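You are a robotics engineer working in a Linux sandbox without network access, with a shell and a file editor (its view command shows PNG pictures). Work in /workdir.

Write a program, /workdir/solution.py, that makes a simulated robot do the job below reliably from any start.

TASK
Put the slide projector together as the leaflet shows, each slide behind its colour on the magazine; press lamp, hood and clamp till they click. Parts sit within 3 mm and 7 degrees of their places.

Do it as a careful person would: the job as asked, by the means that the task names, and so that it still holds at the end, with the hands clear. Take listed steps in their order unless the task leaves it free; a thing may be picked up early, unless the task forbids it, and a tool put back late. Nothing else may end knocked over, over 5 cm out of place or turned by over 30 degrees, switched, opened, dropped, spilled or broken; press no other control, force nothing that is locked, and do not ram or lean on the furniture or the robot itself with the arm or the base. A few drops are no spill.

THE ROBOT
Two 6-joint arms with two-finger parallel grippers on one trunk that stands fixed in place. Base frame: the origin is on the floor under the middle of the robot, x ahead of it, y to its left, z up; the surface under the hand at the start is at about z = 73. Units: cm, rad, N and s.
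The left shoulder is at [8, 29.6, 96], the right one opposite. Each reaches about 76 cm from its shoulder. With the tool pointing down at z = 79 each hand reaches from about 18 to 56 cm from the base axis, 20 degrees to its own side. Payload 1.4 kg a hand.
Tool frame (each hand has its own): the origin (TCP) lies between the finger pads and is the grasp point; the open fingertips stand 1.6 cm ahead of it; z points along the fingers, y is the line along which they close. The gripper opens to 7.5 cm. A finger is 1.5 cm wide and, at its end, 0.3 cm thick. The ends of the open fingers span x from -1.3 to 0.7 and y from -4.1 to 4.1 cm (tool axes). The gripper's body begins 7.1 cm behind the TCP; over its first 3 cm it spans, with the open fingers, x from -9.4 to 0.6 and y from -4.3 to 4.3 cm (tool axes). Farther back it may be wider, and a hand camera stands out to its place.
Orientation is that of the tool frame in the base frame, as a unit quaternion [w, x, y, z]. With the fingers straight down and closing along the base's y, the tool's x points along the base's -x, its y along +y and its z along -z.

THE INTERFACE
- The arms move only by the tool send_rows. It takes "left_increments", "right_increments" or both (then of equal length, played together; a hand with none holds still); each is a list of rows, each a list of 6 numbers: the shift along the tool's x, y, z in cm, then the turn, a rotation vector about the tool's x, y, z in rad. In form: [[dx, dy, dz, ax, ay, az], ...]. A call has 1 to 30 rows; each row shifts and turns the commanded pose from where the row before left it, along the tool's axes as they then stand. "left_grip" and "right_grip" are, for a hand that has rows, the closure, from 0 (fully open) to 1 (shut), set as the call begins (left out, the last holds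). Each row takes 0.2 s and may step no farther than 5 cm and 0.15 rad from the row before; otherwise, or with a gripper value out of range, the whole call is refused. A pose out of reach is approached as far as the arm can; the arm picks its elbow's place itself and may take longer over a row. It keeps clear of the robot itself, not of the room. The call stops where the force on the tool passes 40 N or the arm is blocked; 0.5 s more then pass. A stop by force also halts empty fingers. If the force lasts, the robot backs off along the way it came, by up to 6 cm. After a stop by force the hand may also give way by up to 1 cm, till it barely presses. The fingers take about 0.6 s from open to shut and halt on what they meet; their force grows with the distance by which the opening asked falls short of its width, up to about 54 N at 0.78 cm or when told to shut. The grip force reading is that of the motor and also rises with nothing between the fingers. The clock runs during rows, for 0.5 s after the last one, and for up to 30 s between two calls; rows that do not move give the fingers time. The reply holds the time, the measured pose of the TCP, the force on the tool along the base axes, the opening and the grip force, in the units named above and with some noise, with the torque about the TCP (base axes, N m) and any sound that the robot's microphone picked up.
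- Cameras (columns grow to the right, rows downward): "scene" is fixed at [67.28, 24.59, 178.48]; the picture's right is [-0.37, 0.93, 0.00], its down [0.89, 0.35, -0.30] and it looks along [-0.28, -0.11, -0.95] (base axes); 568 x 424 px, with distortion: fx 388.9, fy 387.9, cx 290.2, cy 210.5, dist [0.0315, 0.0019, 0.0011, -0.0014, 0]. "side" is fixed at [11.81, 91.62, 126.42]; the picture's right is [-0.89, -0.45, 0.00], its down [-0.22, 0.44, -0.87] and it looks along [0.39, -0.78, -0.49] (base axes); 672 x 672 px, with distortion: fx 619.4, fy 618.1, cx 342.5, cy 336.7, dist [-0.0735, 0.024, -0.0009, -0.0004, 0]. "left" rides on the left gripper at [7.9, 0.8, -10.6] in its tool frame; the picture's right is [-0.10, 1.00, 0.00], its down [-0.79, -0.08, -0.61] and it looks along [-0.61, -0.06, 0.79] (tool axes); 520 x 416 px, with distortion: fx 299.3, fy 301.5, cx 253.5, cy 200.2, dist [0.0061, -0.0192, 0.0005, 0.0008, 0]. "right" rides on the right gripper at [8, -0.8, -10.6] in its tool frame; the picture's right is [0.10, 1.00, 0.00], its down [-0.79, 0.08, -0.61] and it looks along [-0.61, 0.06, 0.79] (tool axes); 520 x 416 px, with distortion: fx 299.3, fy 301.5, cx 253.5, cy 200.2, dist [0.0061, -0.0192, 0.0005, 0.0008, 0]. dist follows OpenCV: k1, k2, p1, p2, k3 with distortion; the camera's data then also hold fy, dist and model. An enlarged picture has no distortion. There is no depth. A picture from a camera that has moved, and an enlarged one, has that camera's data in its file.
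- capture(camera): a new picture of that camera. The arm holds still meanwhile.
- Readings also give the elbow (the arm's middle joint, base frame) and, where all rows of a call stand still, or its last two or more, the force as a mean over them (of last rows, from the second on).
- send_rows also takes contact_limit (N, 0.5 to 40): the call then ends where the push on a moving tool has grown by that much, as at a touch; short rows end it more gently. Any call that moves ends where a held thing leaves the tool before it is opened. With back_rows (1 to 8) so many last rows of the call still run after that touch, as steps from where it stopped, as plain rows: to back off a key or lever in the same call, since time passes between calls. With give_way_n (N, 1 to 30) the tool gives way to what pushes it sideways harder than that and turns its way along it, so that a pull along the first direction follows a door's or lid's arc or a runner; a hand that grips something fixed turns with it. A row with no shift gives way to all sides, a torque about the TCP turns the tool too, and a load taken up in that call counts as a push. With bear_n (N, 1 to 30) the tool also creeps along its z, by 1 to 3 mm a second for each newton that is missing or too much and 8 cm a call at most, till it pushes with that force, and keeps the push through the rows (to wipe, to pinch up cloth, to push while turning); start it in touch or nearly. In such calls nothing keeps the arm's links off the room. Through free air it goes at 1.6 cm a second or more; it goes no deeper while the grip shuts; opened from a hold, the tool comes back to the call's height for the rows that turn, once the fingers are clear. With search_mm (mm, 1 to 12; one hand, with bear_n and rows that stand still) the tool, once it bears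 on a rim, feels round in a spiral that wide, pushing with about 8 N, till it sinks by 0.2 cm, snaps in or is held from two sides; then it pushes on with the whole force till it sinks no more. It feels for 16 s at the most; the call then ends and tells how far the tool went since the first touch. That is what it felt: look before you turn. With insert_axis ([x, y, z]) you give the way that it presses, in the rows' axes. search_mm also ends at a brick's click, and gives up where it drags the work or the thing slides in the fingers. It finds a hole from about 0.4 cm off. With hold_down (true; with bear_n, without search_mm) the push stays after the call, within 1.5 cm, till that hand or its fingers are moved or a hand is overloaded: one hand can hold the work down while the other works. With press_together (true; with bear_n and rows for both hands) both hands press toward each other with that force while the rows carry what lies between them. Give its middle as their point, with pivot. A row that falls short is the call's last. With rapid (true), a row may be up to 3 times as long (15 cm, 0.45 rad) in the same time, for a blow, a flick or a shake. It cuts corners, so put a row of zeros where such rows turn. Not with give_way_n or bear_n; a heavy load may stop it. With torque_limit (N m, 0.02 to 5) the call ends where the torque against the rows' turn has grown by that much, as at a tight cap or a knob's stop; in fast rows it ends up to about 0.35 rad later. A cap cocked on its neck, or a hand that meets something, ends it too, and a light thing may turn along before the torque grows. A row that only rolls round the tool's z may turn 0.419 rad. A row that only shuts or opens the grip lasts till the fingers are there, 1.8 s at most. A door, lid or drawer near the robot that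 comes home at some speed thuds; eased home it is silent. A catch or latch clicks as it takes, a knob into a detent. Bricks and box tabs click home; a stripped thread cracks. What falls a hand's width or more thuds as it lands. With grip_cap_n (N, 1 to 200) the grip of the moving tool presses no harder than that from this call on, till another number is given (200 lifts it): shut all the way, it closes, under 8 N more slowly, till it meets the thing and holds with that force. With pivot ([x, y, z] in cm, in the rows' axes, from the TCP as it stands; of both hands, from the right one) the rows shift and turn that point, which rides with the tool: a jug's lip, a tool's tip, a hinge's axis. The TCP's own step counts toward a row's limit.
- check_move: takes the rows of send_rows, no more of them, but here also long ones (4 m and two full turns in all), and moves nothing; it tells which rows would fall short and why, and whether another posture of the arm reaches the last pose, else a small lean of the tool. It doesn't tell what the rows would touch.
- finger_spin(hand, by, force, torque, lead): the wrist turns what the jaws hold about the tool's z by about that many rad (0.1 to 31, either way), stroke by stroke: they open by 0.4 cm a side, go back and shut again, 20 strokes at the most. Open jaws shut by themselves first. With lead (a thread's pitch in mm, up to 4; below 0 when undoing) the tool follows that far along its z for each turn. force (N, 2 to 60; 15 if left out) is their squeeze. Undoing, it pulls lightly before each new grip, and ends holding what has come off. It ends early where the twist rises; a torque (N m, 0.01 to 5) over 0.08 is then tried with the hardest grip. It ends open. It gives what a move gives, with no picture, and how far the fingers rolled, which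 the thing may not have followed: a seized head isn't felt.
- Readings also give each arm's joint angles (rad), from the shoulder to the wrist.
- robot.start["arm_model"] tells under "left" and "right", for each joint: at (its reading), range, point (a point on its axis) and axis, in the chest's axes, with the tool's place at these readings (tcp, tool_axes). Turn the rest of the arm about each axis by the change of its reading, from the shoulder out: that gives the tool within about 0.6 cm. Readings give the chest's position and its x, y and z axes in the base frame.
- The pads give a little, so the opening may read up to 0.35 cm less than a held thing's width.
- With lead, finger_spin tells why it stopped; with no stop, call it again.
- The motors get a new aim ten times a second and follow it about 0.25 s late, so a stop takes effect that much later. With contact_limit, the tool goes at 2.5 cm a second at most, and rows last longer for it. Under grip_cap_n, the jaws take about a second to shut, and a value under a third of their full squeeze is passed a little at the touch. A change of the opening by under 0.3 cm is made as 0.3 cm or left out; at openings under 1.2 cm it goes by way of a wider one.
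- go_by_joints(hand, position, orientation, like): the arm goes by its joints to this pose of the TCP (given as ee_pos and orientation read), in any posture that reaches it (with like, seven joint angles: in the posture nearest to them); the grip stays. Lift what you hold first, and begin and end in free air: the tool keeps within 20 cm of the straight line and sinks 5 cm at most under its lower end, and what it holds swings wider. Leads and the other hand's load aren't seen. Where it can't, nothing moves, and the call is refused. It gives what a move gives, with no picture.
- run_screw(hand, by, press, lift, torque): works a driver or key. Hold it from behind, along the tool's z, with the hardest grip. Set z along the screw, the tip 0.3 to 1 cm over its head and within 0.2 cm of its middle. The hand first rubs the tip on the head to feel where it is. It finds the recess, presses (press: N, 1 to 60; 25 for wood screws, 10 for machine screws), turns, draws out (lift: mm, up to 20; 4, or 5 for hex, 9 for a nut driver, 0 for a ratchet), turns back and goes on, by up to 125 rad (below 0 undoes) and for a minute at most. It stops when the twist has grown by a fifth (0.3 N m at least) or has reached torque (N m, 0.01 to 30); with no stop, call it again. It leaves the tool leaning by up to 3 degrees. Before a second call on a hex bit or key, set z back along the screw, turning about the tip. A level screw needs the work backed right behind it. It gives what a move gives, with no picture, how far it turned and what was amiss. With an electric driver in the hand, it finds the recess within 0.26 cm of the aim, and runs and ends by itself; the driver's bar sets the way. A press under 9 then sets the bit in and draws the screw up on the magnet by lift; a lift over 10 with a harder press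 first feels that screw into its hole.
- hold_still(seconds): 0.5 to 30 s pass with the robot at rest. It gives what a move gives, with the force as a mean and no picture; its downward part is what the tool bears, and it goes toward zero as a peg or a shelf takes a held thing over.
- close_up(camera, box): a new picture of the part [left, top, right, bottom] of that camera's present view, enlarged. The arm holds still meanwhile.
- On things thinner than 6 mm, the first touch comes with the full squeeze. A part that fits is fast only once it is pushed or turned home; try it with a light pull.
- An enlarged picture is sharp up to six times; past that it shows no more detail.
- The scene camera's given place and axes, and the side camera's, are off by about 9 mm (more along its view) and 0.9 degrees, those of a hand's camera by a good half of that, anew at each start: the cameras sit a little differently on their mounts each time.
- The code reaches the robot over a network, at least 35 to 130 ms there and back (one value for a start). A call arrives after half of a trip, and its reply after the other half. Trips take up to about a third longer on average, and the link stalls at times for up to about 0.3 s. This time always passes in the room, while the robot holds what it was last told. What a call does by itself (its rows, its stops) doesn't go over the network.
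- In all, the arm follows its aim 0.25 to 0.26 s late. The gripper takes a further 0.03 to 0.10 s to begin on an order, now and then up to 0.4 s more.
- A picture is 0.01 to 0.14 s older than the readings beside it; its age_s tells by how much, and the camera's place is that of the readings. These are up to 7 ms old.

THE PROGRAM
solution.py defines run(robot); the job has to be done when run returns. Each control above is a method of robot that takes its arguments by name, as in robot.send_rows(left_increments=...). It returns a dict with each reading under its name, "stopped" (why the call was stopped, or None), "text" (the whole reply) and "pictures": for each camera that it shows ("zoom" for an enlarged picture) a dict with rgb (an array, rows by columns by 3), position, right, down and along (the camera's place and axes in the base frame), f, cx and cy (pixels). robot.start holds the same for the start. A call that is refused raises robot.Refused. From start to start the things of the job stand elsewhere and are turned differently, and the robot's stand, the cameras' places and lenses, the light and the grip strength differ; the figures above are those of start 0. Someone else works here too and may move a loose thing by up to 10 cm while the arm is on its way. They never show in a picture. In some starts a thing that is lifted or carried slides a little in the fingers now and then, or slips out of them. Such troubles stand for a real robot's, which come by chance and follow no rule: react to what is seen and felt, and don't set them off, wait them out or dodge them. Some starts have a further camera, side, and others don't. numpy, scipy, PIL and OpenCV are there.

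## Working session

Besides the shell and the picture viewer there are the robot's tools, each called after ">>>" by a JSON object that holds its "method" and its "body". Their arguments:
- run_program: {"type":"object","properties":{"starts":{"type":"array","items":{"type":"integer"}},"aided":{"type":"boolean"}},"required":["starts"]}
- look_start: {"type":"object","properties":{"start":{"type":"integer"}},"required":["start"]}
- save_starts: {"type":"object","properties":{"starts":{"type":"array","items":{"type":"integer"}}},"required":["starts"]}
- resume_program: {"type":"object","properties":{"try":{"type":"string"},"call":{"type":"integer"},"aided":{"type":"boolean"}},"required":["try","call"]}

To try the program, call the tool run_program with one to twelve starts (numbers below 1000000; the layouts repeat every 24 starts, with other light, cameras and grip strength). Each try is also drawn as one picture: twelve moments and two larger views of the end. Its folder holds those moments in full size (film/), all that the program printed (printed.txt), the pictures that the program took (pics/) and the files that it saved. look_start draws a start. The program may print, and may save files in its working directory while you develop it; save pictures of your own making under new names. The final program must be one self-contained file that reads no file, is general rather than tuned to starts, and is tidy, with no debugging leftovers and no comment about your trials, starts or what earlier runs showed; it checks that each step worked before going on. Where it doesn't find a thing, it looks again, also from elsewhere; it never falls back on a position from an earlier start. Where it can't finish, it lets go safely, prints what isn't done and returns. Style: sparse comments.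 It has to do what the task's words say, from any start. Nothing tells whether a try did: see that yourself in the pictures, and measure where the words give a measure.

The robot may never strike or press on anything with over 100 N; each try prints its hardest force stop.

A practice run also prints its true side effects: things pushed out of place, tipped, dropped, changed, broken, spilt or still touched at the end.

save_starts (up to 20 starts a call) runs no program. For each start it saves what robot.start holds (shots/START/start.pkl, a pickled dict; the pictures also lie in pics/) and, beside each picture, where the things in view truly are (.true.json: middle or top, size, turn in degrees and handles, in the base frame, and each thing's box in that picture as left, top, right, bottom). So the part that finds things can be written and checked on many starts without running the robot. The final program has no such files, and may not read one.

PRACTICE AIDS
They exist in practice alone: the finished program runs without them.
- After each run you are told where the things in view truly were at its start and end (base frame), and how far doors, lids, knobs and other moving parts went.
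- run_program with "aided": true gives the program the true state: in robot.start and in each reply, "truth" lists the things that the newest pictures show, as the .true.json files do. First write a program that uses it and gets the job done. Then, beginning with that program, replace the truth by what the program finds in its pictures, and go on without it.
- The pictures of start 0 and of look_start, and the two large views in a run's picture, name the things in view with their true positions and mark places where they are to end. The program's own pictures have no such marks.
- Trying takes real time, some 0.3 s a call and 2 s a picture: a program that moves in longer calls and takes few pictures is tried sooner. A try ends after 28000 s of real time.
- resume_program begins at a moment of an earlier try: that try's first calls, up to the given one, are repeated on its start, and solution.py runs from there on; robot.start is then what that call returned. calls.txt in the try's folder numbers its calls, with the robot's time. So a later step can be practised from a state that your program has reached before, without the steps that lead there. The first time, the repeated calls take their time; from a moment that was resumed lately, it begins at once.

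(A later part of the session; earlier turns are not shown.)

```bash
cd /workdir && sed -n 200,550p src/plan.py
```

```text
        for width, room, k in groups(shut):
            cost[:, k[clearance(raised(T[k], 0.2 * EZ), hand_at(width), room - 0.03, scene) <= 0]] = np.inf
        for width, room, k in groups(opening):
            least = NEAR
            for back, up in ((0, 0.2), (1.2, 0), (2.8, 0), (BACK_OFF, 0), (0, 2.5)):
                least = np.minimum(least, clearance(raised(T[k], back * way_out(T[k]) + up * EZ), hand_at(width), room, [*scene, *itself * (up < 1)]))
                cost[:, k[least <= 0]] = np.inf
                k, least = k[least > 0], least[least > 0]
            cost[:, k] += 0.8 * np.maximum(1 - np.minimum(least, clearance(raised(T[k], 0.2 * EZ), hand_at(width), room + SWAY, scene)) / 0.3, 0)
        cost = cost.reshape(len(arms), len(self.poses), -1)
        self.grasps, self.cost, self.best = grasps, cost.min(1), cost.argmin(1)
        return self

    def tool(self, a, g):
        k = self.best[a, g]
        return self.poses[k] @ self.grasps.poses[g], min(self.grasps.widths[g] + 2 * self.gaps[k], 7.5)


def lying(thing):
    """The pose of a thing; a round one is spun so that its y axis is level."""
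    T, axis = thing.pose, ROUND.get(thing.kind)
    level = np.cross(EZ, T[:3, :3] @ axis) if axis is not None else np.zeros(3)
    return T @ frame(Rot.align_vectors([axis, unit(level) @ T[:3, :3]], [axis, EY])[0].as_matrix()) if np.linalg.norm(level) > 0.3 else T


def twists(kind):
    return [turn(ROUND[kind], a) for a in np.radians([0, 25, -25, 180, 155, 205])] if kind in ROUND else [np.eye(4)]


def swung(thing, angle):
    """The poses of a thing turned on the spot: about its middle and, if it is round, about either end."""
    ends = [s * 0.7 * thing.model.radius * thing.pose[:3, :3] @ ROUND[thing.kind] for s in SIGNS if thing.kind in ROUND]
    return [shift(P) @ turn(EZ, angle) @ shift(-P) @ lying(thing) @ S for P in thing.centre + [np.zeros(3), *ends] for S in twists(thing.kind)]


def start_station(thing, rough):
    """Where a part is taken; if rough, also with the fingers barely open, or askew so that they turn it as they close."""
    poses = [lying(thing) @ S for S in (ALIKE[thing.kind] if thing.kind in ROUND else [np.eye(4)])]
    slopes = [2.5 * T[2, 1] ** 2 * (thing.kind in ROUND) for T in poses]
    ways = [(T, room, slope + extra, 0) for T, slope in zip(poses, slopes) for room, extra in [(PICK_GAP, 0), (0.24, 1)][:1 + rough]]
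    if rough and thing.parent is None:
        ways += [(T, 0.5 + 3 * a, 1.5 + 4 * a * a, s * a) for a in np.radians([12, 24, 36, 48]) for s in SIGNS for T in swung(thing, s * a)]
    poses, gaps, extra, skews = zip(*ways)
    return Station(thing.kind, poses, gaps, extra, skews=skews)


def resting(model, R, P):
    return frame(R, P - [*(R @ model.centre)[:2], (model.points @ R[2]).min()])


def inside(world, P):
    """How far a point lies within the table's edge."""
    return cv2.pointPolygonTest(np.float32(world.outline[:, :2]), (float(P[0]), float(P[1])), True)


def free_spots(world, thing, scene):
    """Level places, well inside the table or a tray, that are far from everything and handy for one arm or for both."""
    size = np.sort(thing.model.high.max(0) - thing.model.centre)[1]
    ring = np.column_stack([circle(size + 0.3, n=8), np.zeros(8)])
    spots = [(x, y, level) for x in np.arange(27, 70, 2.0) for y in np.arange(-58, 74, 2.0) for level in [world.level([x, y, TOP])]
             if inside(world, (x, y)) > size + 3 and (world.level(ring + [x, y, TOP]) == level).all()]
    T, room = np.array([shift(p) for p in spots]), np.zeros(len(spots))
    for radius in [0.4 * size, *(size + np.arange(0, 8))]:
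        points = np.array([(x, y, z + 0.25 * max(radius - size, 0)) for x, y in circle(radius, n=int(4 * radius) + 4) for z in (0.7, 2.5)])
        free = clearance(T, points, 0.55, scene) > 0
        T, room = (T[free], room[free]) if radius <= size + 0.1 else (T, room + free * (room >= radius - size - 1.1))
    spots, chosen = T[:, :3, 3], []
    reaches = [reach_to(arm, spots) for arm in world.arms]
    for reach, count in zip([*reaches, np.maximum(*reaches)], (8, 16, 19)):
        for P in spots[np.argsort(np.maximum(reach - 50, 0) ** 2 / 25 + np.maximum(34 - reach, 0) + 0.08 * np.linalg.norm(spots - thing.centre, axis=1) - room)]:
            if len(chosen) < count and all(np.linalg.norm(P - Q) > 5 for Q in chosen):
                chosen.append(P)
    return chosen


def rests(world, thing, scene):
    """Stations at which a part can be put down to be taken anew."""
    kind, model, skin, out = thing.kind, thing.model, thing.model.skin(0.8), []
    for P in free_spots(world, thing, scene):
        poses = np.array([resting(model, (heading @ S)[:3, :3], P) for S in STANDS[kind] for heading in spins(EZ, 18)])
        room = clearance(raised(poses, 1.0 * EZ), skin, 0.8, scene)
        far = 0.015 * np.linalg.norm(P - thing.centre) + 1.0 * (P[2] > TOP + BOARD + 1)
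        for T in poses[room > 0]:
            if (world.level(apply(T, 0.3 * model.centre + 0.7 * model.corners)) == P[2]).all():
                out.append(Station(kind, [T @ S for S in twists(kind)], extra=far + 2 * (kind in ('hood', 'magazine') and T[2, 2] < 0.9)))
    for name, place, half, stop in HOLDERS:
        if name in world.things and kind in PLATES and 0.06 < half - model.high[0, 0] < 0.2:
            T = world[name].pose @ shift(place)
            if clearance(raised(T, 1.0 * EZ), skin, 0.5, world.scene([thing, world[name]]))[0] > 0:
                out += [Station(kind, [T @ S], DROP_GAP, 0.5 + (name == 'projector'), world[name], (stop,)) for S in SQUARE]
    return out


class Move:
    """One pick and place: the arm, the grasp, the two stations and the cost of all that is still to do."""

    def __init__(self, a, g, first, second, cost):
        self.a, self.g, self.first, self.second, self.cost = a, g, first, second, cost


class Stroke(Move):
    """A move in which the fingertips, bearing down with some force or none, lead a part along a way."""

    def __init__(self, a, first, end, cost, way, force):
        super().__init__(a, 0, first, end, cost)
        self.way, self.force = way, force


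def cheapest(cost):
    return np.unravel_index(cost.argmin(), cost.shape)


def footing(station, grasps):
    """How well each grasp suits a way of resting, by the room that it leaves to the ground and to the holder."""
    T, pose, holder = station.poses[:, None] @ grasps.poses, station.poses[0], station.holder
    room = (T[..., 2, :3] @ HULL.T).min(-1) + T[..., 2, 3] - apply(pose, station.model.points)[:, 2].min()
    free = (room > -0.05) & (T[..., 2, 2] < -0.3)
    for width in np.unique(grasps.widths) if holder else ():
        k = free & (grasps.widths == width)
        free[k] = clearance(raised(T[k], 0.2 * EZ), hand_at(width), ROOM, [(holder.model, holder.pose)]) > 0
    return np.where(free, 3 * np.maximum(0.3 - room, 0), np.inf).min(0)


def shortlist(grasps, stations, ends):
    """For each turn of the tool, the grasps that best suit a way of resting together with another one or with an end."""
    ways = {(*s.poses[0][2, :3].round(1), bool(s.holder)): s for s in stations[::-1]}.values()
    stands = [footing(s, grasps) for s in ways]
    turns = np.unique(np.column_stack([grasps.poses[:, :3, 1:3].reshape(-1, 6), grasps.widths]).round(2) + 0.0, axis=0, return_inverse=True)[1].ravel()
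    wanted = [[0]]
    for first, second in product(stands, [*stands, *ends]):
        cost = first + second + grasps.costs
        order = np.argsort(cost)[:np.isfinite(cost).sum()]
        wanted.append(order[np.unique(turns[order], return_index=True)[1]])
    return np.unique(np.concatenate(wanted))


def connect(world, thing, start, goal, scene, first_room=ROOM):
    """The first move of the cheapest way between two rated stations, with up to three rests in between."""
    arms, grasps = world.arms, start.grasps
    taking, leaving = start.cost + grasps.costs, goal.cost + grasps.costs
    a, g = cheapest(taking + goal.cost)
    direct = Move(a, g, start, goal, taking[a, g] + goal.cost[a, g])
    if direct.cost <= taking.min() + leaving.min() + REGRASP:
        return direct
    stations = rests(world, thing, scene)
    if not stations:
        return direct
    wanted = shortlist(grasps, stations, [*start.cost, *goal.cost])
    some = Grasps(grasps.poses[wanted], grasps.widths[wanted], grasps.costs[wanted])
    cost, rated = np.float32([s.estimate(arms, some).min(1) for s in stations]), set()
    retaking = cost.copy()
    while True:
        holding, waiting = [leaving[:, wanted]], []
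        for _ in range(3):
            waiting.append((retaking + holding[-1]).min((1, 2)) + REGRASP)
            holding.append((cost + waiting[-1][:, None, None]).min(0) + some.costs)
        level, a, g = cheapest(total := np.array(holding[1:]) + start.cost[:, wanted])
        if total.min() >= direct.cost - 0.2:
            return direct
        path = [(cost[:, a, g] + waiting[level]).argmin()]
        for n in range(level, 0, -1):
            path.append((cost[(slice(None), *cheapest(retaking[path[-1]] + holding[n]))] + waiting[n - 1]).argmin())
        if rated.issuperset(path):
            return Move(a, wanted[g], start, stations[path[0]].rate(arms, scene, grasps, (), first_room), total.min())
        for k in set(path) - rated:
            cost[k] = stations[k].rate(arms, scene, some, (), first_room).cost
            retaking[k] = stations[k].rate(arms, scene, some, [(thing.model, stations[k].poses[0])]).cost
            rated.add(k)


def perches(thing, scene):
    """Spots near the corners of a part's top that fingertips can bear on."""
    steps, eye = np.arange(-thing.model.radius, thing.model.radius, 0.15), thing.centre + 500 * EZ
    rays = unit(lift(np.array(list(product(steps, steps))), -500))
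    depth, which = [x.reshape(len(steps), -1) for x in cast(eye, rays, [(thing.model, thing.pose), *scene])[:2]]
    margin = 0.15 * cv2.distanceTransform(np.uint8((which == 0) & (np.hypot(*np.gradient(depth, 0.15)) < 0.3)), cv2.DIST_L2, 3).ravel()
    tops, spots = (eye + rays * depth.reshape(-1, 1))[margin > min(0.7 * margin.max(), 0.9)], [thing.centre]
    for _ in range(min(len(tops), 4)):
        spots.append(tops[np.linalg.norm((tops[:, None] - spots)[..., :2], axis=2).min(1).argmax()])
    return spots[1:]


def trailing(thing, spot, way, swings):
    """How a spot on a part and the part itself move, centimetre by centimetre, when the spot is led along."""
    spots, poses = [spot], [thing.pose]
    for _ in range(10):
        lever = (spots[-1] - apply(poses[-1], thing.model.centre)) * [1, 1, 0]
        angle = swings * np.cross(lever, way)[2] / (lever @ lever + 0.4 * thing.model.radius ** 2)
        poses.append(shift(spots[-1] + way) @ turn(EZ, angle) @ shift(-spots[-1]) @ poses[-1])
        spots.append(spots[-1] + way)
    return np.array(spots) - spot, np.array(poses)


def strokes(thing, arm, scene, by_top):
    """Ways to move a part without taking it: tool poses, opening, downward force, and the paths of the tool and of the part."""
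    model, R, ways = thing.model, thing.pose[:3, :3], lift(circle(1, n=18), 0)
    halves, bottom = model.high.max(0) - model.centre, apply(thing.pose, model.points)[:, 2].min()
    yaws, tilts, rolls = heading(arm, thing.centre) + np.radians(np.arange(-45, 46, 15)), range(0, 76, 5), range(-90, 91, 30)
    if thing.kind in ROUND and abs((axis := R @ ROUND[thing.kind])[2]) < 0.5:
        # What can roll is drawn lengthwise with the fingers astride it, or rolled by them.
        top, radius = thing.centre + 0.7 * halves.min() * EZ, halves.min()
        for yaw, along in product(yaws, (-0.7, 0, 0.7)):
            if abs(square := axis @ (ahead := rot(EZ, yaw) @ EX)) > 0.75:
                P = top + along * halves.max() * axis
                yield on_tips(P, [yaw], tilts, [0]), 1.3 * radius / abs(square), 3.5, [trailing(thing, P, way, 0) for way in ways]
            elif not along:
                way = unit((square * axis - ahead) * [1, 1, 0])
                yield on_tips(top - 0.8 * radius * way, [yaw], tilts, [0]), 0.0, 2.5, [trailing(thing, top, way, 0)]
        return
    # Drawn by its top, a part tips unless it reaches well ahead of the fingers.
    for P in perches(thing, scene) if by_top else ():
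        ahead = (P + ways * 0.9 * (P[2] - bottom) - thing.centre) * [1, 1, 0] @ R
        yield on_tips(P, yaws[2:5], tilts, rolls), 0.0, 5.5, [trailing(thing, P, way, 0.3) for way in ways[(np.abs(ahead) < halves).all(1)]]
    level = np.argsort(np.abs(R[2]))[:2]
    for (i, j), s, t in product((level, level[::-1]), SIGNS, SIGNS):
        P, way = thing.centre + s * halves[i] * R[:, i] + t * (halves[j] - 1.2) * R[:, j], unit(-s * R[:, i] * [1, 1, 0])
        P[2] -= max(thing.centre[2] - bottom - 2.8, 0)
        if P[2] - bottom > 1 and model.distance(apply(inv(thing.pose), P[None]))[0] < 0.2:
            offsets, poses = trailing(thing, P, way, 0.3)
            yield on_tips(P - 1.5 * way, yaws[1:6], tilts, rolls), 0.0, 0.0, [(np.vstack([0 * way, offsets[1:n] + 1.3 * way]), poses[:n]) for n in (5, 7, 9, 11)]


def hardship(world, thing, scene):
    """How hard a part is to take: by its distance, by the posture, and by how far askew the fingers would be."""
    angles, grasps = np.radians(np.arange(-60, 61, 12)), grasps_of(thing.kind)
    poses = [shift(thing.centre) @ turn(EZ, a) @ shift(-thing.centre) @ lying(thing) for a in angles]
    there = Station(thing.kind, poses, extra=1.5 * (angles != 0) + 7 * np.abs(angles)).rate(world.arms, scene, grasps)
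    return min((there.cost + grasps.costs).min(), 12) + max(min(reach_to(arm, thing.centre) for arm in world.arms) - 50, 0) / 5


def plan_stroke(world, thing, needed):
    """How to push or draw a part to where it is easier to take; unless that is needed, only for a clear gain."""
    scene, skin, choices = world.scene([thing]), apply(thing.pose, thing.model.skin(0.8)), []
    skin = apply(inv(thing.pose), np.maximum(skin, [-np.inf, -np.inf, np.quantile(world.level(skin), 0.9) + 0.5]))
    for a, arm in enumerate(world.arms):
        for T, opening, force, paths in strokes(thing, arm, scene, needed or thing.kind != 'hood'):
            hand, cost = hand_at(opening), ease(arm, T, 1.5)
            cost[clearance(raised(T, bool(force) * EZ), hand, 0.35 + 4 * SWAY, [(thing.model, thing.pose)]) <= 0] = np.inf
            T, cost = T[np.isfinite(cost)], cost[np.isfinite(cost)]
            for offsets, poses in paths if len(T) else ():
                room, tools = clearance(poses, skin, 0, scene), np.array([raised(T, way) for way in offsets])
                free = np.array([r > room[0] - 0.1 and inside(world, P[:3, 3]) > thing.model.radius + 2 for r, P in zip(room, poses)])
                free &= [reach_to(arm, thing.centre + way) <= max(reach_to(arm, thing.centre), 55) for way in offsets]
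                clear = np.minimum(clearance(tools, hand, TIGHT, scene), np.minimum(*arm.solve(tools.reshape(-1, 4, 4))[1:]) - 0.03) > 0
                lengths = np.cumprod(free[:, None] & clear.reshape(len(poses), -1), 0).sum(0) - 1
                slant = 0 if force else np.linalg.norm(T[:, :3, 2] - unit(offsets[-1]), axis=1)
                if (n := lengths[k := np.argmax(lengths - 0.5 * cost - 1.5 * slant)]) > 1:
                    start, end = Station(thing.kind, [thing.pose], 0), Thing(thing.name, poses[n])
                    start.grasps, start.best = Grasps([inv(thing.pose) @ T[k]], [opening], [0]), np.zeros((2, 1), int)
                    unsure = 0.015 * force * (T[k, 2, 3] - TOP) + 0.5 * abs(offsets[n] @ thing.pose[:3, :3] @ ROUND.get(thing.kind, np.zeros(3)))
                    choices.append(Stroke(a, start, end, 0.1 * cost[k] + unsure, offsets[:n + 1], force))
    choices = sorted(choices, key=lambda stroke: stroke.cost + reach_to(world.arms[stroke.a], stroke.second.centre) / 12 + bool(stroke.force))[:50]
    for stroke in choices:
        stroke.cost += hardship(world, stroke.second, scene)
    best = min(choices, key=lambda stroke: stroke.cost, default=None)
    return best if best and best.cost < hardship(world, thing, scene) + (1 if needed else -1) else None


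def plan_pick(world, thing, goal, bias, shoves=0):
    """How to take a part on its way to a goal, or to shift it first; bias gives extra costs by arm and grasp."""
    arms, scene, grasps = world.arms, world.scene([thing]), grasps_of(thing.kind)
    goal.rate(arms, scene, grasps)
    for rough in (False, True):
        start = start_station(thing, rough).rate(arms, scene, grasps, [(thing.model, thing.pose)])
        pads = (start.poses[start.best] - lying(thing)) @ grasps.poses @ [0, 0, 0.7, 1]
        start.cost += bias + 0.6 * np.linalg.norm(pads, axis=-1) * (start.skews[start.best] != 0)
        move = connect(world, thing, start, goal, scene)
        if move.cost < 11:
            break
    a, g = (move.a, move.g) if np.isfinite(move.cost) else cheapest(start.cost)
    awkward = start.cost[a, g] + 3 * abs(start.skews[start.best[a, g]]) > (3 + 0.4 * shoves ** 2 if np.isfinite(move.cost) else 1)
    return (awkward and thing.parent is None and np.isfinite(goal.cost.min()) and plan_stroke(world, thing, np.isinf(move.cost))) or move


def in_hand(world, thing, more=None):
    """A station that allows only the present hold, which comes first among its grasps."""
    arm, start = thing.parent, Station(thing.kind, [thing.pose])
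    parts = [Grasps([inv(thing.local)], [arm.width], [0]), *([more] if more else [])]
    start.grasps = Grasps(*[np.concatenate([getattr(g, k) for g in parts]) for k in ('poses', 'widths', 'costs')])
    start.cost = np.full((2, len(start.grasps.poses)), np.inf)
    start.cost[world.arms.index(arm), 0] = 0
    return start


def plan_rest(world, thing):
    """The easiest place to put a held part down."""
    a, start, scene = world.arms.index(thing.parent), in_hand(world, thing), world.scene([thing])
    moves = [Move(a, 0, start, s, s.rate(world.arms, scene, start.grasps, (), TIGHT - 0.1).cost[a, 0]) for s in rests(world, thing, scene)]
    return min(moves, key=lambda move: move.cost, default=Move(a, 0, start, start, np.inf))


def plan_place(world, thing, goal, firm):
    """Where to take a part as it now lies in the hand; straight to the goal only if the hold is firm."""
    start, scene = in_hand(world, thing, grasps_of(thing.kind)), world.scene([thing])
    goal.rate(world.arms, scene, start.grasps, (), TIGHT).cost[:, 0] += 0 if firm else np.inf
    move = connect(world, thing, start, goal, scene, TIGHT)
    return move if np.isfinite(move.cost) else plan_rest(world, thing)


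# Where the hands work on the projector: the line along which they close, their points, and their most lean.
WORK = {'filter': (EX, [(-11, AXIS_Y, 9), (-0.6, AXIS_Y, 9)], 40), 'hood': (EY, [(HOOD_X, AXIS_Y, 12), (HOOD_X, AXIS_Y, 17)], 24),
        'clamp': (EY, [(CRADLE_X, AXIS_Y, 8), (CRADLE_X, AXIS_Y, 10)], 40), 'magazine': (EY, [(*WELL, 6)], 32),
        'red': (EX, [(-3.5, WELL[1], 9), (5.5, WELL[1], 9)], 40)}


def pulls(world, done):
    """Free ways along the table for the projector, in the order of how well they bring it within reach."""
    projector = world['projector']
    steps = np.array([(-x, y, 0) for x in np.arange(0, 22.0) for y in np.arange(-10, 11, 2.0)])
    along = lambda ways: raised(np.tile(projector.pose, (len(ways), 1, 1)), ways)
    cost = 0.05 * np.linalg.norm(steps, axis=1) + 0.7 * steps.any(1)
    for name in set(WORK) - set(done):
        axis, points, most = WORK[name]
        turns = [rot(axis, a) @ rot(EZ, np.pi * (k + axis[0] / 2)) @ DOWN for a in np.radians(np.arange(-most, most + 1, 8)) for k in (0, 1)]
        T = along(steps)[:, None, None] @ np.array([[frame(R, P) for P in points] for R in turns])
        strains = np.array([ease(arm, T.reshape(-1, 4, 4), 3).reshape(T.shape[:3]).max(2).min(1) for arm in world.arms])
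        strains[np.argmax([np.linalg.norm(arm.kin.base - world.things.get(name, projector).centre) for arm in world.arms])] += 1.2
        cost += np.minimum(strains.min(0), 4)
    corners, scene = rectangle(-13.2, 13.2, -8.5, 8.5), world.scene([projector, *world.riders(projector)])
    rim = np.vstack([lift(np.linspace(a, b, 36), z) for a, b in zip(corners, np.roll(corners, 1, 0)) for z in (1.6, 3.4)])
    rooms = np.array([clearance(along(s * steps), rim, 0, [(model, raised(T, EZ)) for model, T in scene], 1.5) for s in np.linspace(0, 1, 20)])
    overhang = np.array([-min(inside(world, P + step) for P in apply(projector.pose, lift(corners, 0))) for step in steps])
    for k in np.argsort(cost + steps.any(1) * (0.8 * (1.5 - rooms[5:].min(0)) + 0.3 * np.maximum(overhang + 0.5, 0))):
        if not steps[k].any() or (rooms[:, k].min() > min(rooms[0, k], 0.55) - 0.12 and rooms[5:, k].min() > 0.05 and overhang[k] < 3):
            yield steps[k]


def plan_pull(world, done, hardness):
    """The best way for the projector of those that leave the next part easy enough to fit; none if it is best left alone."""
    projector, steps, costs = world['projector'], [], []
    for step in pulls(world, done):
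        new = len(steps) < 20 and all(np.linalg.norm(step - other) > 1.9 for other in steps)
        if not step.any() or (new and np.isfinite(plan_haul(world, step, 0).cost)):
            home, projector.local = projector.local, raised(projector.local, step)
            cost, projector.local = hardness(), home
            steps.append(step)
            costs.append(cost + 0.15 * len(costs))
            if cost < (9 if step.any() and len(steps) > 1 else np.inf):
                break
    step = steps[np.argmin(costs)]
    return step if step.any() and np.isfinite(min(costs)) else None


def plan_haul(world, step, bias):
    """How to hold the projector for a pull, away from the edge that the fingers could creep off."""
    projector, grasps = world['projector'], grasps_of('projector')
    start = Station('projector', [projector.pose]).rate(world.arms, world.scene([projector]), grasps, [(projector.model, projector.pose)])
    end = Station('projector', [raised(projector.pose, step)]).rate(world.arms, world.scene([projector, *world.riders(projector)]), grasps)
    ahead = (grasps.poses[:, 1, 3] + 0.75 * grasps.poses[:, 1, 2] - AXIS_Y) * (projector.pose[:3, 1] @ unit(step))
    cost = start.cost + end.cost + grasps.costs + bias + 0.15 * np.maximum(ahead + 0.5, 0) ** 2
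    return Move(*cheapest(cost), start, end, cost.min())
```

```bash
cd /workdir && sed -n 200,439p src/world.py
```

```text
        arm.nudge(-arm.error)
        arm.camera.local, arm.camera.surprises = arm.mount, 0.0
        self.filter.reset(arm, np.diag(arm.DOUBT))
        self.filter.reset(arm.camera, spread(0.45, 0.4))

    def scene(self, without=(), hands=False):
        out = [(t.model, t.pose) for t in self.things.values() if t not in without] + [(BEAM, np.eye(4))]
        return out + [(finger_model(round(arm.opening, 2)), arm.pose) for arm in self.arms if hands]

    def riders(self, place):
        return [r for t in self.things.values() if t.parent is place for r in (t, *self.riders(t))]

    def follow(self, arm, read):
        """Takes a new reading; the play in the joints is drawn anew as they turn."""
        before = arm.q
        arm.set(read)
        keep = np.ones(len(arm.DOUBT))
        keep[18:] = np.exp(-(np.abs(arm.q - before) + 0.3 * np.abs(arm.q - before).max()) / 0.3)
        self.filter.loosen(arm, np.diag(arm.DOUBT * (1 - keep ** 2)), keep)
        arm.nudge(arm.error * (keep - 1))

    def level(self, P):
        """The height of what lies under points: the table, a tray or the projector's deck."""
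        height = np.zeros(np.shape(P)[:-1])
        for name, half, top in (('optics tray', (10.7, 15), BOARD), ('slide tray', (10.7, 15), BOARD), ('projector', (13.5, 8.8), DECK)):
            if name in self.things:
                height = np.maximum(height, top * (np.abs(apply(inv(self[name].pose), P)[..., :2]) < half).all(-1))
        return TOP + height

    def seen_from(self, camera, place):
        point = place.pose[:3, 3]
        return place.terms(point) + [(owner, -J) for owner, J in camera.terms(point)]

    def absorb(self, view, camera, place, result, noise=BLUR):
        """Takes a fit into the filter; it must have been made with the camera's present pose."""
        seen, cov = inv(camera.pose) @ result.pose, self.filter.cov
        for _ in range(1 + 2 * (np.abs(difference(result.pose, place.pose)).max() > 0.5)):
            self.filter.cov = cov.copy()
            vector = result.info @ difference(camera.pose @ seen, place.pose) + result.pull
            self.filter.update(self.seen_from(camera, place), result.info, vector, noise)
        view.pose = camera.pose

    def measure(self, view, camera, thing, extra=0, start=None, near=None):
        """Fits a thing near where it is believed to be, or near some other pose."""
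        cov, riders = 2.5 * self.filter.doubt(self.seen_from(camera, thing)) + spread(0.08, 0.4) + extra, self.riders(thing)
        carried = [(t.model, inv(thing.pose) @ t.pose) for t in riders]
        return fit(view, thing.model, thing.pose if near is None else near, cov, self.scene([thing, *riders], True), carried, start)

    def best_along(self, view, camera, thing, result):
        """Most edges of a long part still fit when it has shifted lengthwise, so clearly better fits are sought along its axis."""
        other = self.measure(view, camera, thing, lengthwise(result.pose), near=result.pose)
        better = other.good and other.count > 100 and other.support > result.support + 0.04 and apart(other.pose, result.pose)[0] > 0.9
        return self.best_along(view, camera, thing, other) if better else result

    def weigh_sky(self, view, slide):
        """Adds up how much brighter the upper half of a slide's picture looks, which tells the way up."""
        facing = unit(view.eye - slide.centre) @ slide.pose[:3, 0]
        uv = view.project(apply(slide.pose, np.vstack([FILM, -FILM]) + 0.16 * np.sign(facing) * EX))
        clear = view.holds(uv) & (view.cast(uv, [(slide.model, slide.pose), *self.scene([slide], True)])[1] == 0)
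        upper, lower = shades(sample(view.rgb, uv))[:, 0].reshape(2, -1)
        slide.sky += np.clip(3 * abs(facing) - 0.6, 0, 1) * (clear.reshape(2, -1).all(0) * (upper - lower)).mean()

    def upset(self, thing):
        """How a thing may have moved unseen: slid in the fingers, been pushed along the table, or knocked."""
        if isinstance(thing.parent, Arm):
            point, cov = np.array([0, 0, 0.7]), spread([0.5, 0.03, 0.5], [1.5, 10, 1.5])
        else:
            point = apply(thing.local, thing.model.centre)
            cov = spread([3.5, 3.5, 0.01], [0.05, 0.05, 10]) if thing.model.radius > 10 else spread([0.8, 0.8, 0.4], 12)
        lever = carry(point, thing.local[:3, 3])
        return lever @ cov @ lever.T

    def screened(self, view, thing):
        """Tells whether other things hide so much of a part that the rest would fit a false pose."""
        seen, whole = [len(Edges(view, thing.model, thing.pose, self.scene(without, True), 8).index) for without in ([thing], self.things.values())]
        return seen < 0.65 * whole

    def confirm(self, view, camera, thing, suspect=False):
        """Measures a thing, also farther off where it fits badly or is suspect, and learns from a good fit."""
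        result = self.measure(view, camera, thing)
        if thing.parent and thing.parent is camera.parent and self.screened(view, thing):
            return result
        if result.count > 40 and not result.good:
            result = max(result, self.measure(view, camera, thing, start=result.pose), key=lambda f: f.merit)
        among_likes, wide = thing.kind in PLATES and isinstance(thing.parent, Thing) and not result.false, self.upset(thing)
        if thing.model.radius > 10 and result.count > 300:
            camera.surprises = 0.8 * camera.surprises + (not result.good or result.cost > 10)
        jumped = result.good and result.cost > 10 and thing.parent is None
        if jumped and not suspect and thing.model.radius > 10 and result.count < 200:
            return result
        if (suspect and not among_likes) or (result.count > 150 and not result.good and thing.parent is None):
            A = both(thing.parent.pose) if thing.parent else np.eye(6) * (1 if suspect or thing.model.radius < 10 else 0.25)
            other = self.measure(view, camera, thing, A @ wide @ A.T)
            least = result.support + (0.1 if result.good else 0.05 if result.fair else -0.02)
            if isinstance(thing.parent, Thing):
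                least = max(result.support + 0.12, 0.55 - 0.12 * result.false) if other.count > 100 and self.oddness(thing.name, other.pose) < 1 else 1
            if other.good and other.support > least:
                result, jumped = other, True
        if suspect and thing.kind in LONG and (other := self.best_along(view, camera, thing, result)) is not result:
            result, jumped, wide = other, True, wide + lengthwise(thing.local)
        if jumped:
            self.filter.loosen(thing, wide)
        if result.good or (result.fair and suspect):
            self.absorb(view, camera, thing, result, blur(view.eye, thing))
            thing.seen = self.looks
            if thing.kind in LABELS:
                self.weigh_sky(view, thing)
        elif result.count > 150 and result.support < (0.31 if result.count > 300 else 0.22) and thing.model.radius > 5:
            self.missed.append(thing)
        return result

    def observe(self, view, camera, focus=None):
        """Learns from all that a view shows, the large things first; returns the fit of the thing in focus."""
        self.looks, self.missed = self.looks + 1, []
        loose = [t for t in self.things.values() if t is not focus and t.name != 'leaflet' and (t.parent is None or t.model.radius > 5)]
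        near = [t for t in loose if view.depth(t.centre) > 3 and view.holds(view.project(t.centre), -t.model.radius * view.f / view.depth(t.centre))]
        counts = {t: len(Edges(view, t.model, t.pose, self.scene([t], True), 8).index) for t in near}
        for thing in sorted(near, key=lambda t: -counts[t] * t.model.radius ** 0.5):
            if counts[thing] >= 20:
                self.confirm(view, camera, thing)
        return self.confirm(view, camera, focus, True) if focus else None

    def put(self, name, pose, cov, parent=None):
        thing = self.things.setdefault(name, Thing(name, pose))
        thing.parent, thing.local = parent, inv(parent.pose) @ pose if parent else pose
        A = both(inv(parent.pose)) if parent else np.eye(6)
        self.filter.reset(thing, A @ cov @ A.T)
        return thing

    def forget(self, thing):
        self.last_seen[thing.name] = self.things.pop(thing.name).centre

    def hand_over(self, thing, parent, cov):
        """Lets a thing ride on another parent, or on none, from where it now is."""
        pose = thing.pose
        terms = thing.terms(pose[:3, 3]) + [(o, -J) for o, J in (parent.terms(pose[:3, 3]) if parent else [])]
        A = both(inv(parent.pose)) if parent else np.eye(6)
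        own = sum(J for o, J in terms if o is thing)
        cov = cov + self.filter.doubt([(thing, own)])
        self.filter.tie(thing, [(o, A @ J) for o, J in terms if o is not thing], A @ cov @ A.T)
        thing.parent, thing.local = parent, inv(parent.pose) @ pose if parent else pose

    def adopt(self, view, camera, name, result):
        """Starts a thing anew from a fit; large things lie flat on the table."""
        T, model = result.pose, MODELS[name.rstrip(' 12')]
        if model.radius > 10:
            flat = frame(rot(EZ, np.arctan2(T[1, 0], T[0, 0])), T[:3, 3] + (T[:3, 3] - view.eye) * (TOP - T[2, 3]) / (T[2, 3] - view.eye[2]))
            thing = self.put(name, flat, FLAT + spread([5, 5, 0], [0, 0, 10]))
        else:
            lever = carry(apply(T, model.centre), T[:3, 3])
            thing = self.put(name, T, lever @ spread([3, 3, 0.35], [5, 5, 15]) @ lever.T)
            thing.sky = 0.0
        self.absorb(view, camera, thing, result, BLUR if model.radius > 10 and name != 'leaflet' else 9 * BLUR + spread(0.3, 1) * (name == 'leaflet'))
        return thing

    def oddness(self, name, T):
        """How much speaks against a pose: another thing is there, it was not there before, it leans or has toppled, or it is on the dark projector."""
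        model = MODELS[kind := name.rstrip(' 12')]
        centre, core = apply(T, model.centre), apply(T, 0.3 * model.centre + 0.7 * model.skin(0.8))
        others = [t for t in self.things.values() if t.name != name and model.radius < 10]
        shared = max([(t.model.distance(apply(inv(t.pose), core + 0.6 * EZ * (t.model.radius > 10))) < 0.12).mean() for t in others], default=0)
        refuted = sum(n == name and np.linalg.norm(P - centre) < 0.42 * model.radius for n, P in self.refuted)
        fallen = sum([name != 'projector' and self.on_deck(centre), kind == 'magazine' and T[2, 2] < 0]) * (0.15 if name in self.taken_from else 0.4)
        leans = kind in PLATES and 0.3 < abs(T[2, 0]) < 0.9 and name not in self.taken_from
        return (shared > 0.35) + 0.15 * refuted + 0.1 * leans + fallen

    def on_deck(self, P):
        return self.level(P) > TOP + BOARD

    def discover(self, survey, camera, name, least=0.3):
        """Looks for a thing all over a view, and starts it anew where it is found."""
        kind, thing = name.rstrip(' 12'), self.things.get(name)
        scene = self.scene([thing, *self.riders(thing)] if thing else [], True)
        if MODELS[kind].radius > 10:
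            found = survey.find(kind, scene, allowed=in_range, count=2)
        else:
            over_deck = lambda P: self.on_deck(P + (survey.view.eye - P) * (DECK + 1) / (survey.view.eye[2] - TOP))
            in_reach = lambda P: in_range(P) and min(reach_to(arm, P) for arm in self.arms) < 80
            found = survey.find(kind, scene, self.level, lambda P: in_reach(P) and not over_deck(P), 4)
            found += survey.find(kind, scene, lambda P: TOP + DECK, over_deck, 2)
        if name in self.taken_from:
            # A part that has left the fingers may lean on something, or be back where it came from.
            for result in sorted(found, key=lambda f: -f.merit)[:6]:
                found.append(survey.refit(kind, result.pose, [1, 1, 1.5], 15, scene))
                found[-1].merit -= 0.07
            found.append(survey.refit(kind, self.taken_from[name], 0.3, 3, scene))
        merit, result = max(((f.merit - self.oddness(name, f.pose), f) for f in found), key=lambda pair: pair[0])
        if merit > least:
            thing = self.adopt(survey.view, camera, name, result)
            survey.take(thing.model, thing.pose)
        return merit > least

    def find_trays(self, survey):
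        """Finds the two trays and what stands in their holders."""
        view = survey.view
        first = survey.find('board', self.scene(), allowed=in_range)[0].pose
        second = survey.find('board', self.scene(), allowed=lambda P: in_range(P) and np.linalg.norm(P - first[:3, 3]) > 25)[0].pose
        ways = [[T, T @ turn(EZ, np.pi)] for T in (first, second)]
        holder = lambda T, x: T @ shift(x, HOLDER_Y, BOARD + 2.5)
        colours = lambda T: np.array([[survey.agreement(MODELS[c], holder(T, x)) for c in LABELS] for x, _ in SLIDE_HOLDERS])
        k, slides = max(((k, T) for k in (0, 1) for T in ways[k]), key=lambda way: colours(way[1]).max(1).sum())
        optics = max(ways[1 - k], key=lambda T: sum(survey.check(name, holder(T, x), spread(0.2, 2), self.scene()).merit
                                                    for name, x in (('mirror', -7.5), ('filter', 7.5))))
        for name, T in (('slide tray', inv(view.pose) @ slides), ('optics tray', inv(view.pose) @ optics)):
            result = survey.check(name, view.pose @ T, spread([0.3, 0.3, 0.7], 1), self.scene())
            if result.merit > 0.3:
                self.adopt(view, self.overhead, name, result)
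        held, around = [], self.scene()
        if 'optics tray' in self.things:
            held += [(name, holder(self['optics tray'].pose, x), 'optics tray', 0.15) for name, x in (('mirror', -7.5), ('filter', 7.5))]
        if 'slide tray' in self.things:
            T = self['slide tray'].pose
            held += [(LABELS[c], holder(T, SLIDE_HOLDERS[h][0]), 'slide tray', 0.15) for h, c in zip(*linear_sum_assignment(-colours(T)))]
            held.append(('lens', T @ shift(LENS_REST[0] + LENS_OFFSET, LENS_REST[1], 3.31), 'slide tray', 0.5))
        for name, T, tray, least in held:
            if survey.check(name, T, spread(0.08, 1), around + [(MODELS[n], P) for n, P, _, _ in held if n != name]).merit > least:
                survey.take(self.put(name, T, spread([0.06, 0.06, 0.03], [1.5, 1.5, 1]), self[tray]).model, T)

    def take_stock(self, survey, fitted=()):
        """Checks what is known against a view from overhead, and looks for all that is missing or has moved."""
        view, merits = survey.view, {}
        self.looks += 1
        for thing in sorted(self.things.values(), key=lambda t: -t.model.radius):
            if thing.model.radius > 10:
                merits[thing.name] = float(thing.name == 'leaflet' or self.confirm(view, self.overhead, thing, True).good)
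            elif thing.name not in fitted and not any(arm.hides(view.eye, thing) for arm in self.arms):
                merits[thing.name] = survey.check(thing.kind, thing.pose, spread(0.15, 2), self.scene([thing], True)).merit + 0.2 * bool(thing.parent)
                if thing.kind in LONG and not thing.parent and merits[thing.name] > 0.35:
                    self.discover(survey, self.overhead, thing.name, merits[thing.name] + 0.1)
            if 'tray' not in thing.name and merits.get(thing.name, 1) > 0.35:
                survey.take(thing.model, thing.pose, 0 if thing.name == 'projector' else -1)
        if not merits.get('projector'):
            self.discover(survey, self.overhead, 'projector')
        if not any('tray' in name for name in self.things):
            self.find_trays(survey)
        for name in ('leaflet', 'hood', 'magazine', 'lens', 'clamp', 'lamp', 'condenser 1', 'condenser 2', 'mirror', 'filter', *LABELS):
            if name not in self.things or merits.get(name, 1) <= 0.35:
                self.discover(survey, self.overhead, name, 0.45 if name in self.things else 0.3)
        if not len(self.outline):
            self.outline = view.on_level(survey.outline, TOP)
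```

```bash
cd /workdir && cat brief.sh; ./brief.sh 060_start258 lens | head -60; cat t55.py | head -60
```

```text
#!/bin/bash
# brief.sh RUN [from-regex]
awk "/${2:-.}/{f=1} f" runs/$1/trace.txt | grep -v '^    ' | grep -v '^  \(approach\|close_on\|set_in\|post_w\|open_and\|\*\|press\|in_seat False \[ *[0-9][0-9]\|stock\)' | awk '{k=$1 $2 $3; if (k!=p) print; p=k}' | cut -c1-170
 == lamp (call 28, t=55.8)
  plan_haul L g=169 w=0.80 cost=0.42 skew=0 tilts 30>30 via [43.56 15.3  73.  ] up [-0.  0.  1.] 0.1s
  plan_pick L g=522 w=2.20 cost=2.19 skew=0 tilts 24>67  0.6s
  plan_haul L g=169 w=0.80 cost=0.42 skew=0 tilts 30>30 via [43.56 15.3  73.  ] up [-0.  0.  1.] 0.0s
  plan_pick L g=522 w=2.20 cost=2.21 skew=0 tilts 24>68  0.4s
  plan_place L g=0 w=2.09 cost=1.25 skew=0 tilts 0>67  0.4s
  witness ok
  in_seat True [0.04 0.13 0.29] [-8.1   3.94  3.13]
  witness ok
  clicked True
  in_seat True [0.04 0.01 0.78] [-8.05  3.95  3.01]
 == mirror (call 95, t=206.6)
  plan_pick L g=216 w=0.60 cost=0.13 skew=0 tilts 0>0  0.3s
  plan_place L g=0 w=0.55 cost=0.00 skew=0 tilts 0>0  0.1s
  witness ok
  in_seat True [0.03 0.01 0.87] [-10.98   4.02   6.29]
 == condenser 1 (call 121, t=252.1)
  plan_pick L g=592 w=5.00 cost=0.48 skew=0 tilts 31>30  0.4s
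  plan_place L g=0 w=4.93 cost=0.22 skew=0 tilts 0>31  0.2s
  witness ok
  in_seat True [0.06 0.03 1.06] [-5.02  4.06  6.27]
 == condenser 2 (call 157, t=323.6)
  plan_pick L g=1419 w=5.00 cost=5.62 skew=0 tilts 30>23 via [57.   48.   74.55] up [-1.  0.  0.] 2.6s
  plan_place L g=0 w=4.90 cost=4.81 skew=0 tilts 0>24 via [57.   48.   74.55] up [-1.  0.  0.] 2.5s
  witness ok
  plan_pick L g=3619 w=5.00 cost=2.11 skew=0 tilts 38>52  0.2s
  plan_pick L g=3617 w=5.00 cost=2.38 skew=0 tilts 32>60  0.2s
  plan_place L g=0 w=4.93 cost=0.99 skew=0 tilts 0>60  0.2s
  witness ok
  in_seat True [0.03 0.04 0.42] [-0.58  4.02  6.26]
 == filter (call 210, t=446.2)
  plan_pick L g=216 w=0.40 cost=0.11 skew=0 tilts 0>0  0.3s
  plan_place L g=0 w=0.32 cost=0.00 skew=0 tilts 0>0  0.2s
  witness ok
  in_seat True [0.02 0.   0.53] [-2.81  4.02  6.3 ]
 == hood (call 237, t=493.4)
  plan_pick L g=561 w=2.90 cost=8.62 skew=-48 tilts 60>60  1.0s
the fingers did not close on the hood
found missing []
  plan_pick L g=561 w=2.90 cost=8.00 skew=-48 tilts 59>60  1.1s
  plan_pick L g=631 w=2.90 cost=8.45 skew=-48 tilts 59>60  1.1s
the fingers did not close on the hood
found hood[72.5 44.  77.7] missing []
  plan stroke L [-10.   0.   0.] F=5.5 tilt 50 cost=3.88 1.6s
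shove hood F=5.5 [72.4 44.  78. ] to [64.  44.3 78. ] by -15
found hood[71.7 44.  77.8] missing []
  plan_pick L g=561 w=2.90 cost=6.25 skew=-36 tilts 60>60  1.0s
  plan_pick L g=490 w=2.90 cost=6.86 skew=-36 tilts 60>60  1.0s
  plan_place L g=0 w=2.96 cost=4.81 skew=0 tilts 0>64 via [61.  48.  73.8] up [0. 0. 1.] 1.2s
  witness ok
  plan_pick L g=17 w=2.90 cost=0.74 skew=0 tilts 24>22  0.0s
  plan_place L g=0 w=2.96 cost=0.30 skew=0 tilts 0>23  0.0s
  witness ok
  in_seat True [0.06 0.15 0.11] [-5.75  4.01  3.15]
  witness ok
  clicked True
  in_seat True [0.1  0.04 0.46] [-5.82  4.06  3.04]
 == lens (call 389, t=824.3)
  plan_pick R g=673 w=4.30 cost=4.16 skew=0 tilts 45>25  0.4s
the fingers did not close on the lens
# python t55.py seed name : state before a part, pickled for quick reuse
from t53 import *
def before(seed,name):
    s,job=synthetic(seed); W=job.world; f=f'v/syn_{os.environ.get("B","all")}_{seed}_{name}.pkl'
    if not os.path.exists(f):
        play(job,name); pickle.dump((W['projector'].local,job.pulls),open(f,'wb')); return job
    W['projector'].local,job.pulls=pickle.load(open(f,'rb'))
    for n in job.seats:
        if n==name: return job
        W.put(n,W[job.seats[n].holder].pose@job.seats[n].pose,spread(.1,1),W[job.seats[n].holder]); job.done.add(n)
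yaw=lambda T: np.degrees(np.arctan2(T[1,0],T[0,0])).round()
if __name__=='__main__':
  name=sys.argv[1]
  for seed in map(int,sys.argv[2:]):
    job=before(seed,name); W=job.world; t=W[name]; print(seed,'P',W['projector'].centre.round(),yaw(W['projector'].pose))
    for k in range(3):
        goal=job.goal(t); m=plan_pick(W,t,goal,0)
        print(' ',type(m).__name__,round(m.cost,1),t.centre.round(1),yaw(t.pose),'goal',goal.cost.min(1).round(1),end=' ')
        if isinstance(m,Stroke): t.local=m.second.pose; print(); continue
        print('start',m.first.cost.min(1).round(1),'direct',(m.first.cost+goal.cost).min(1).round(1),'LR'[m.a],m.g,m.first.grasps.widths[m.g])
        if m.second is goal or np.isinf(m.cost): break
        t.local=m.second.poses[m.second.best[m.a,m.g]]
```

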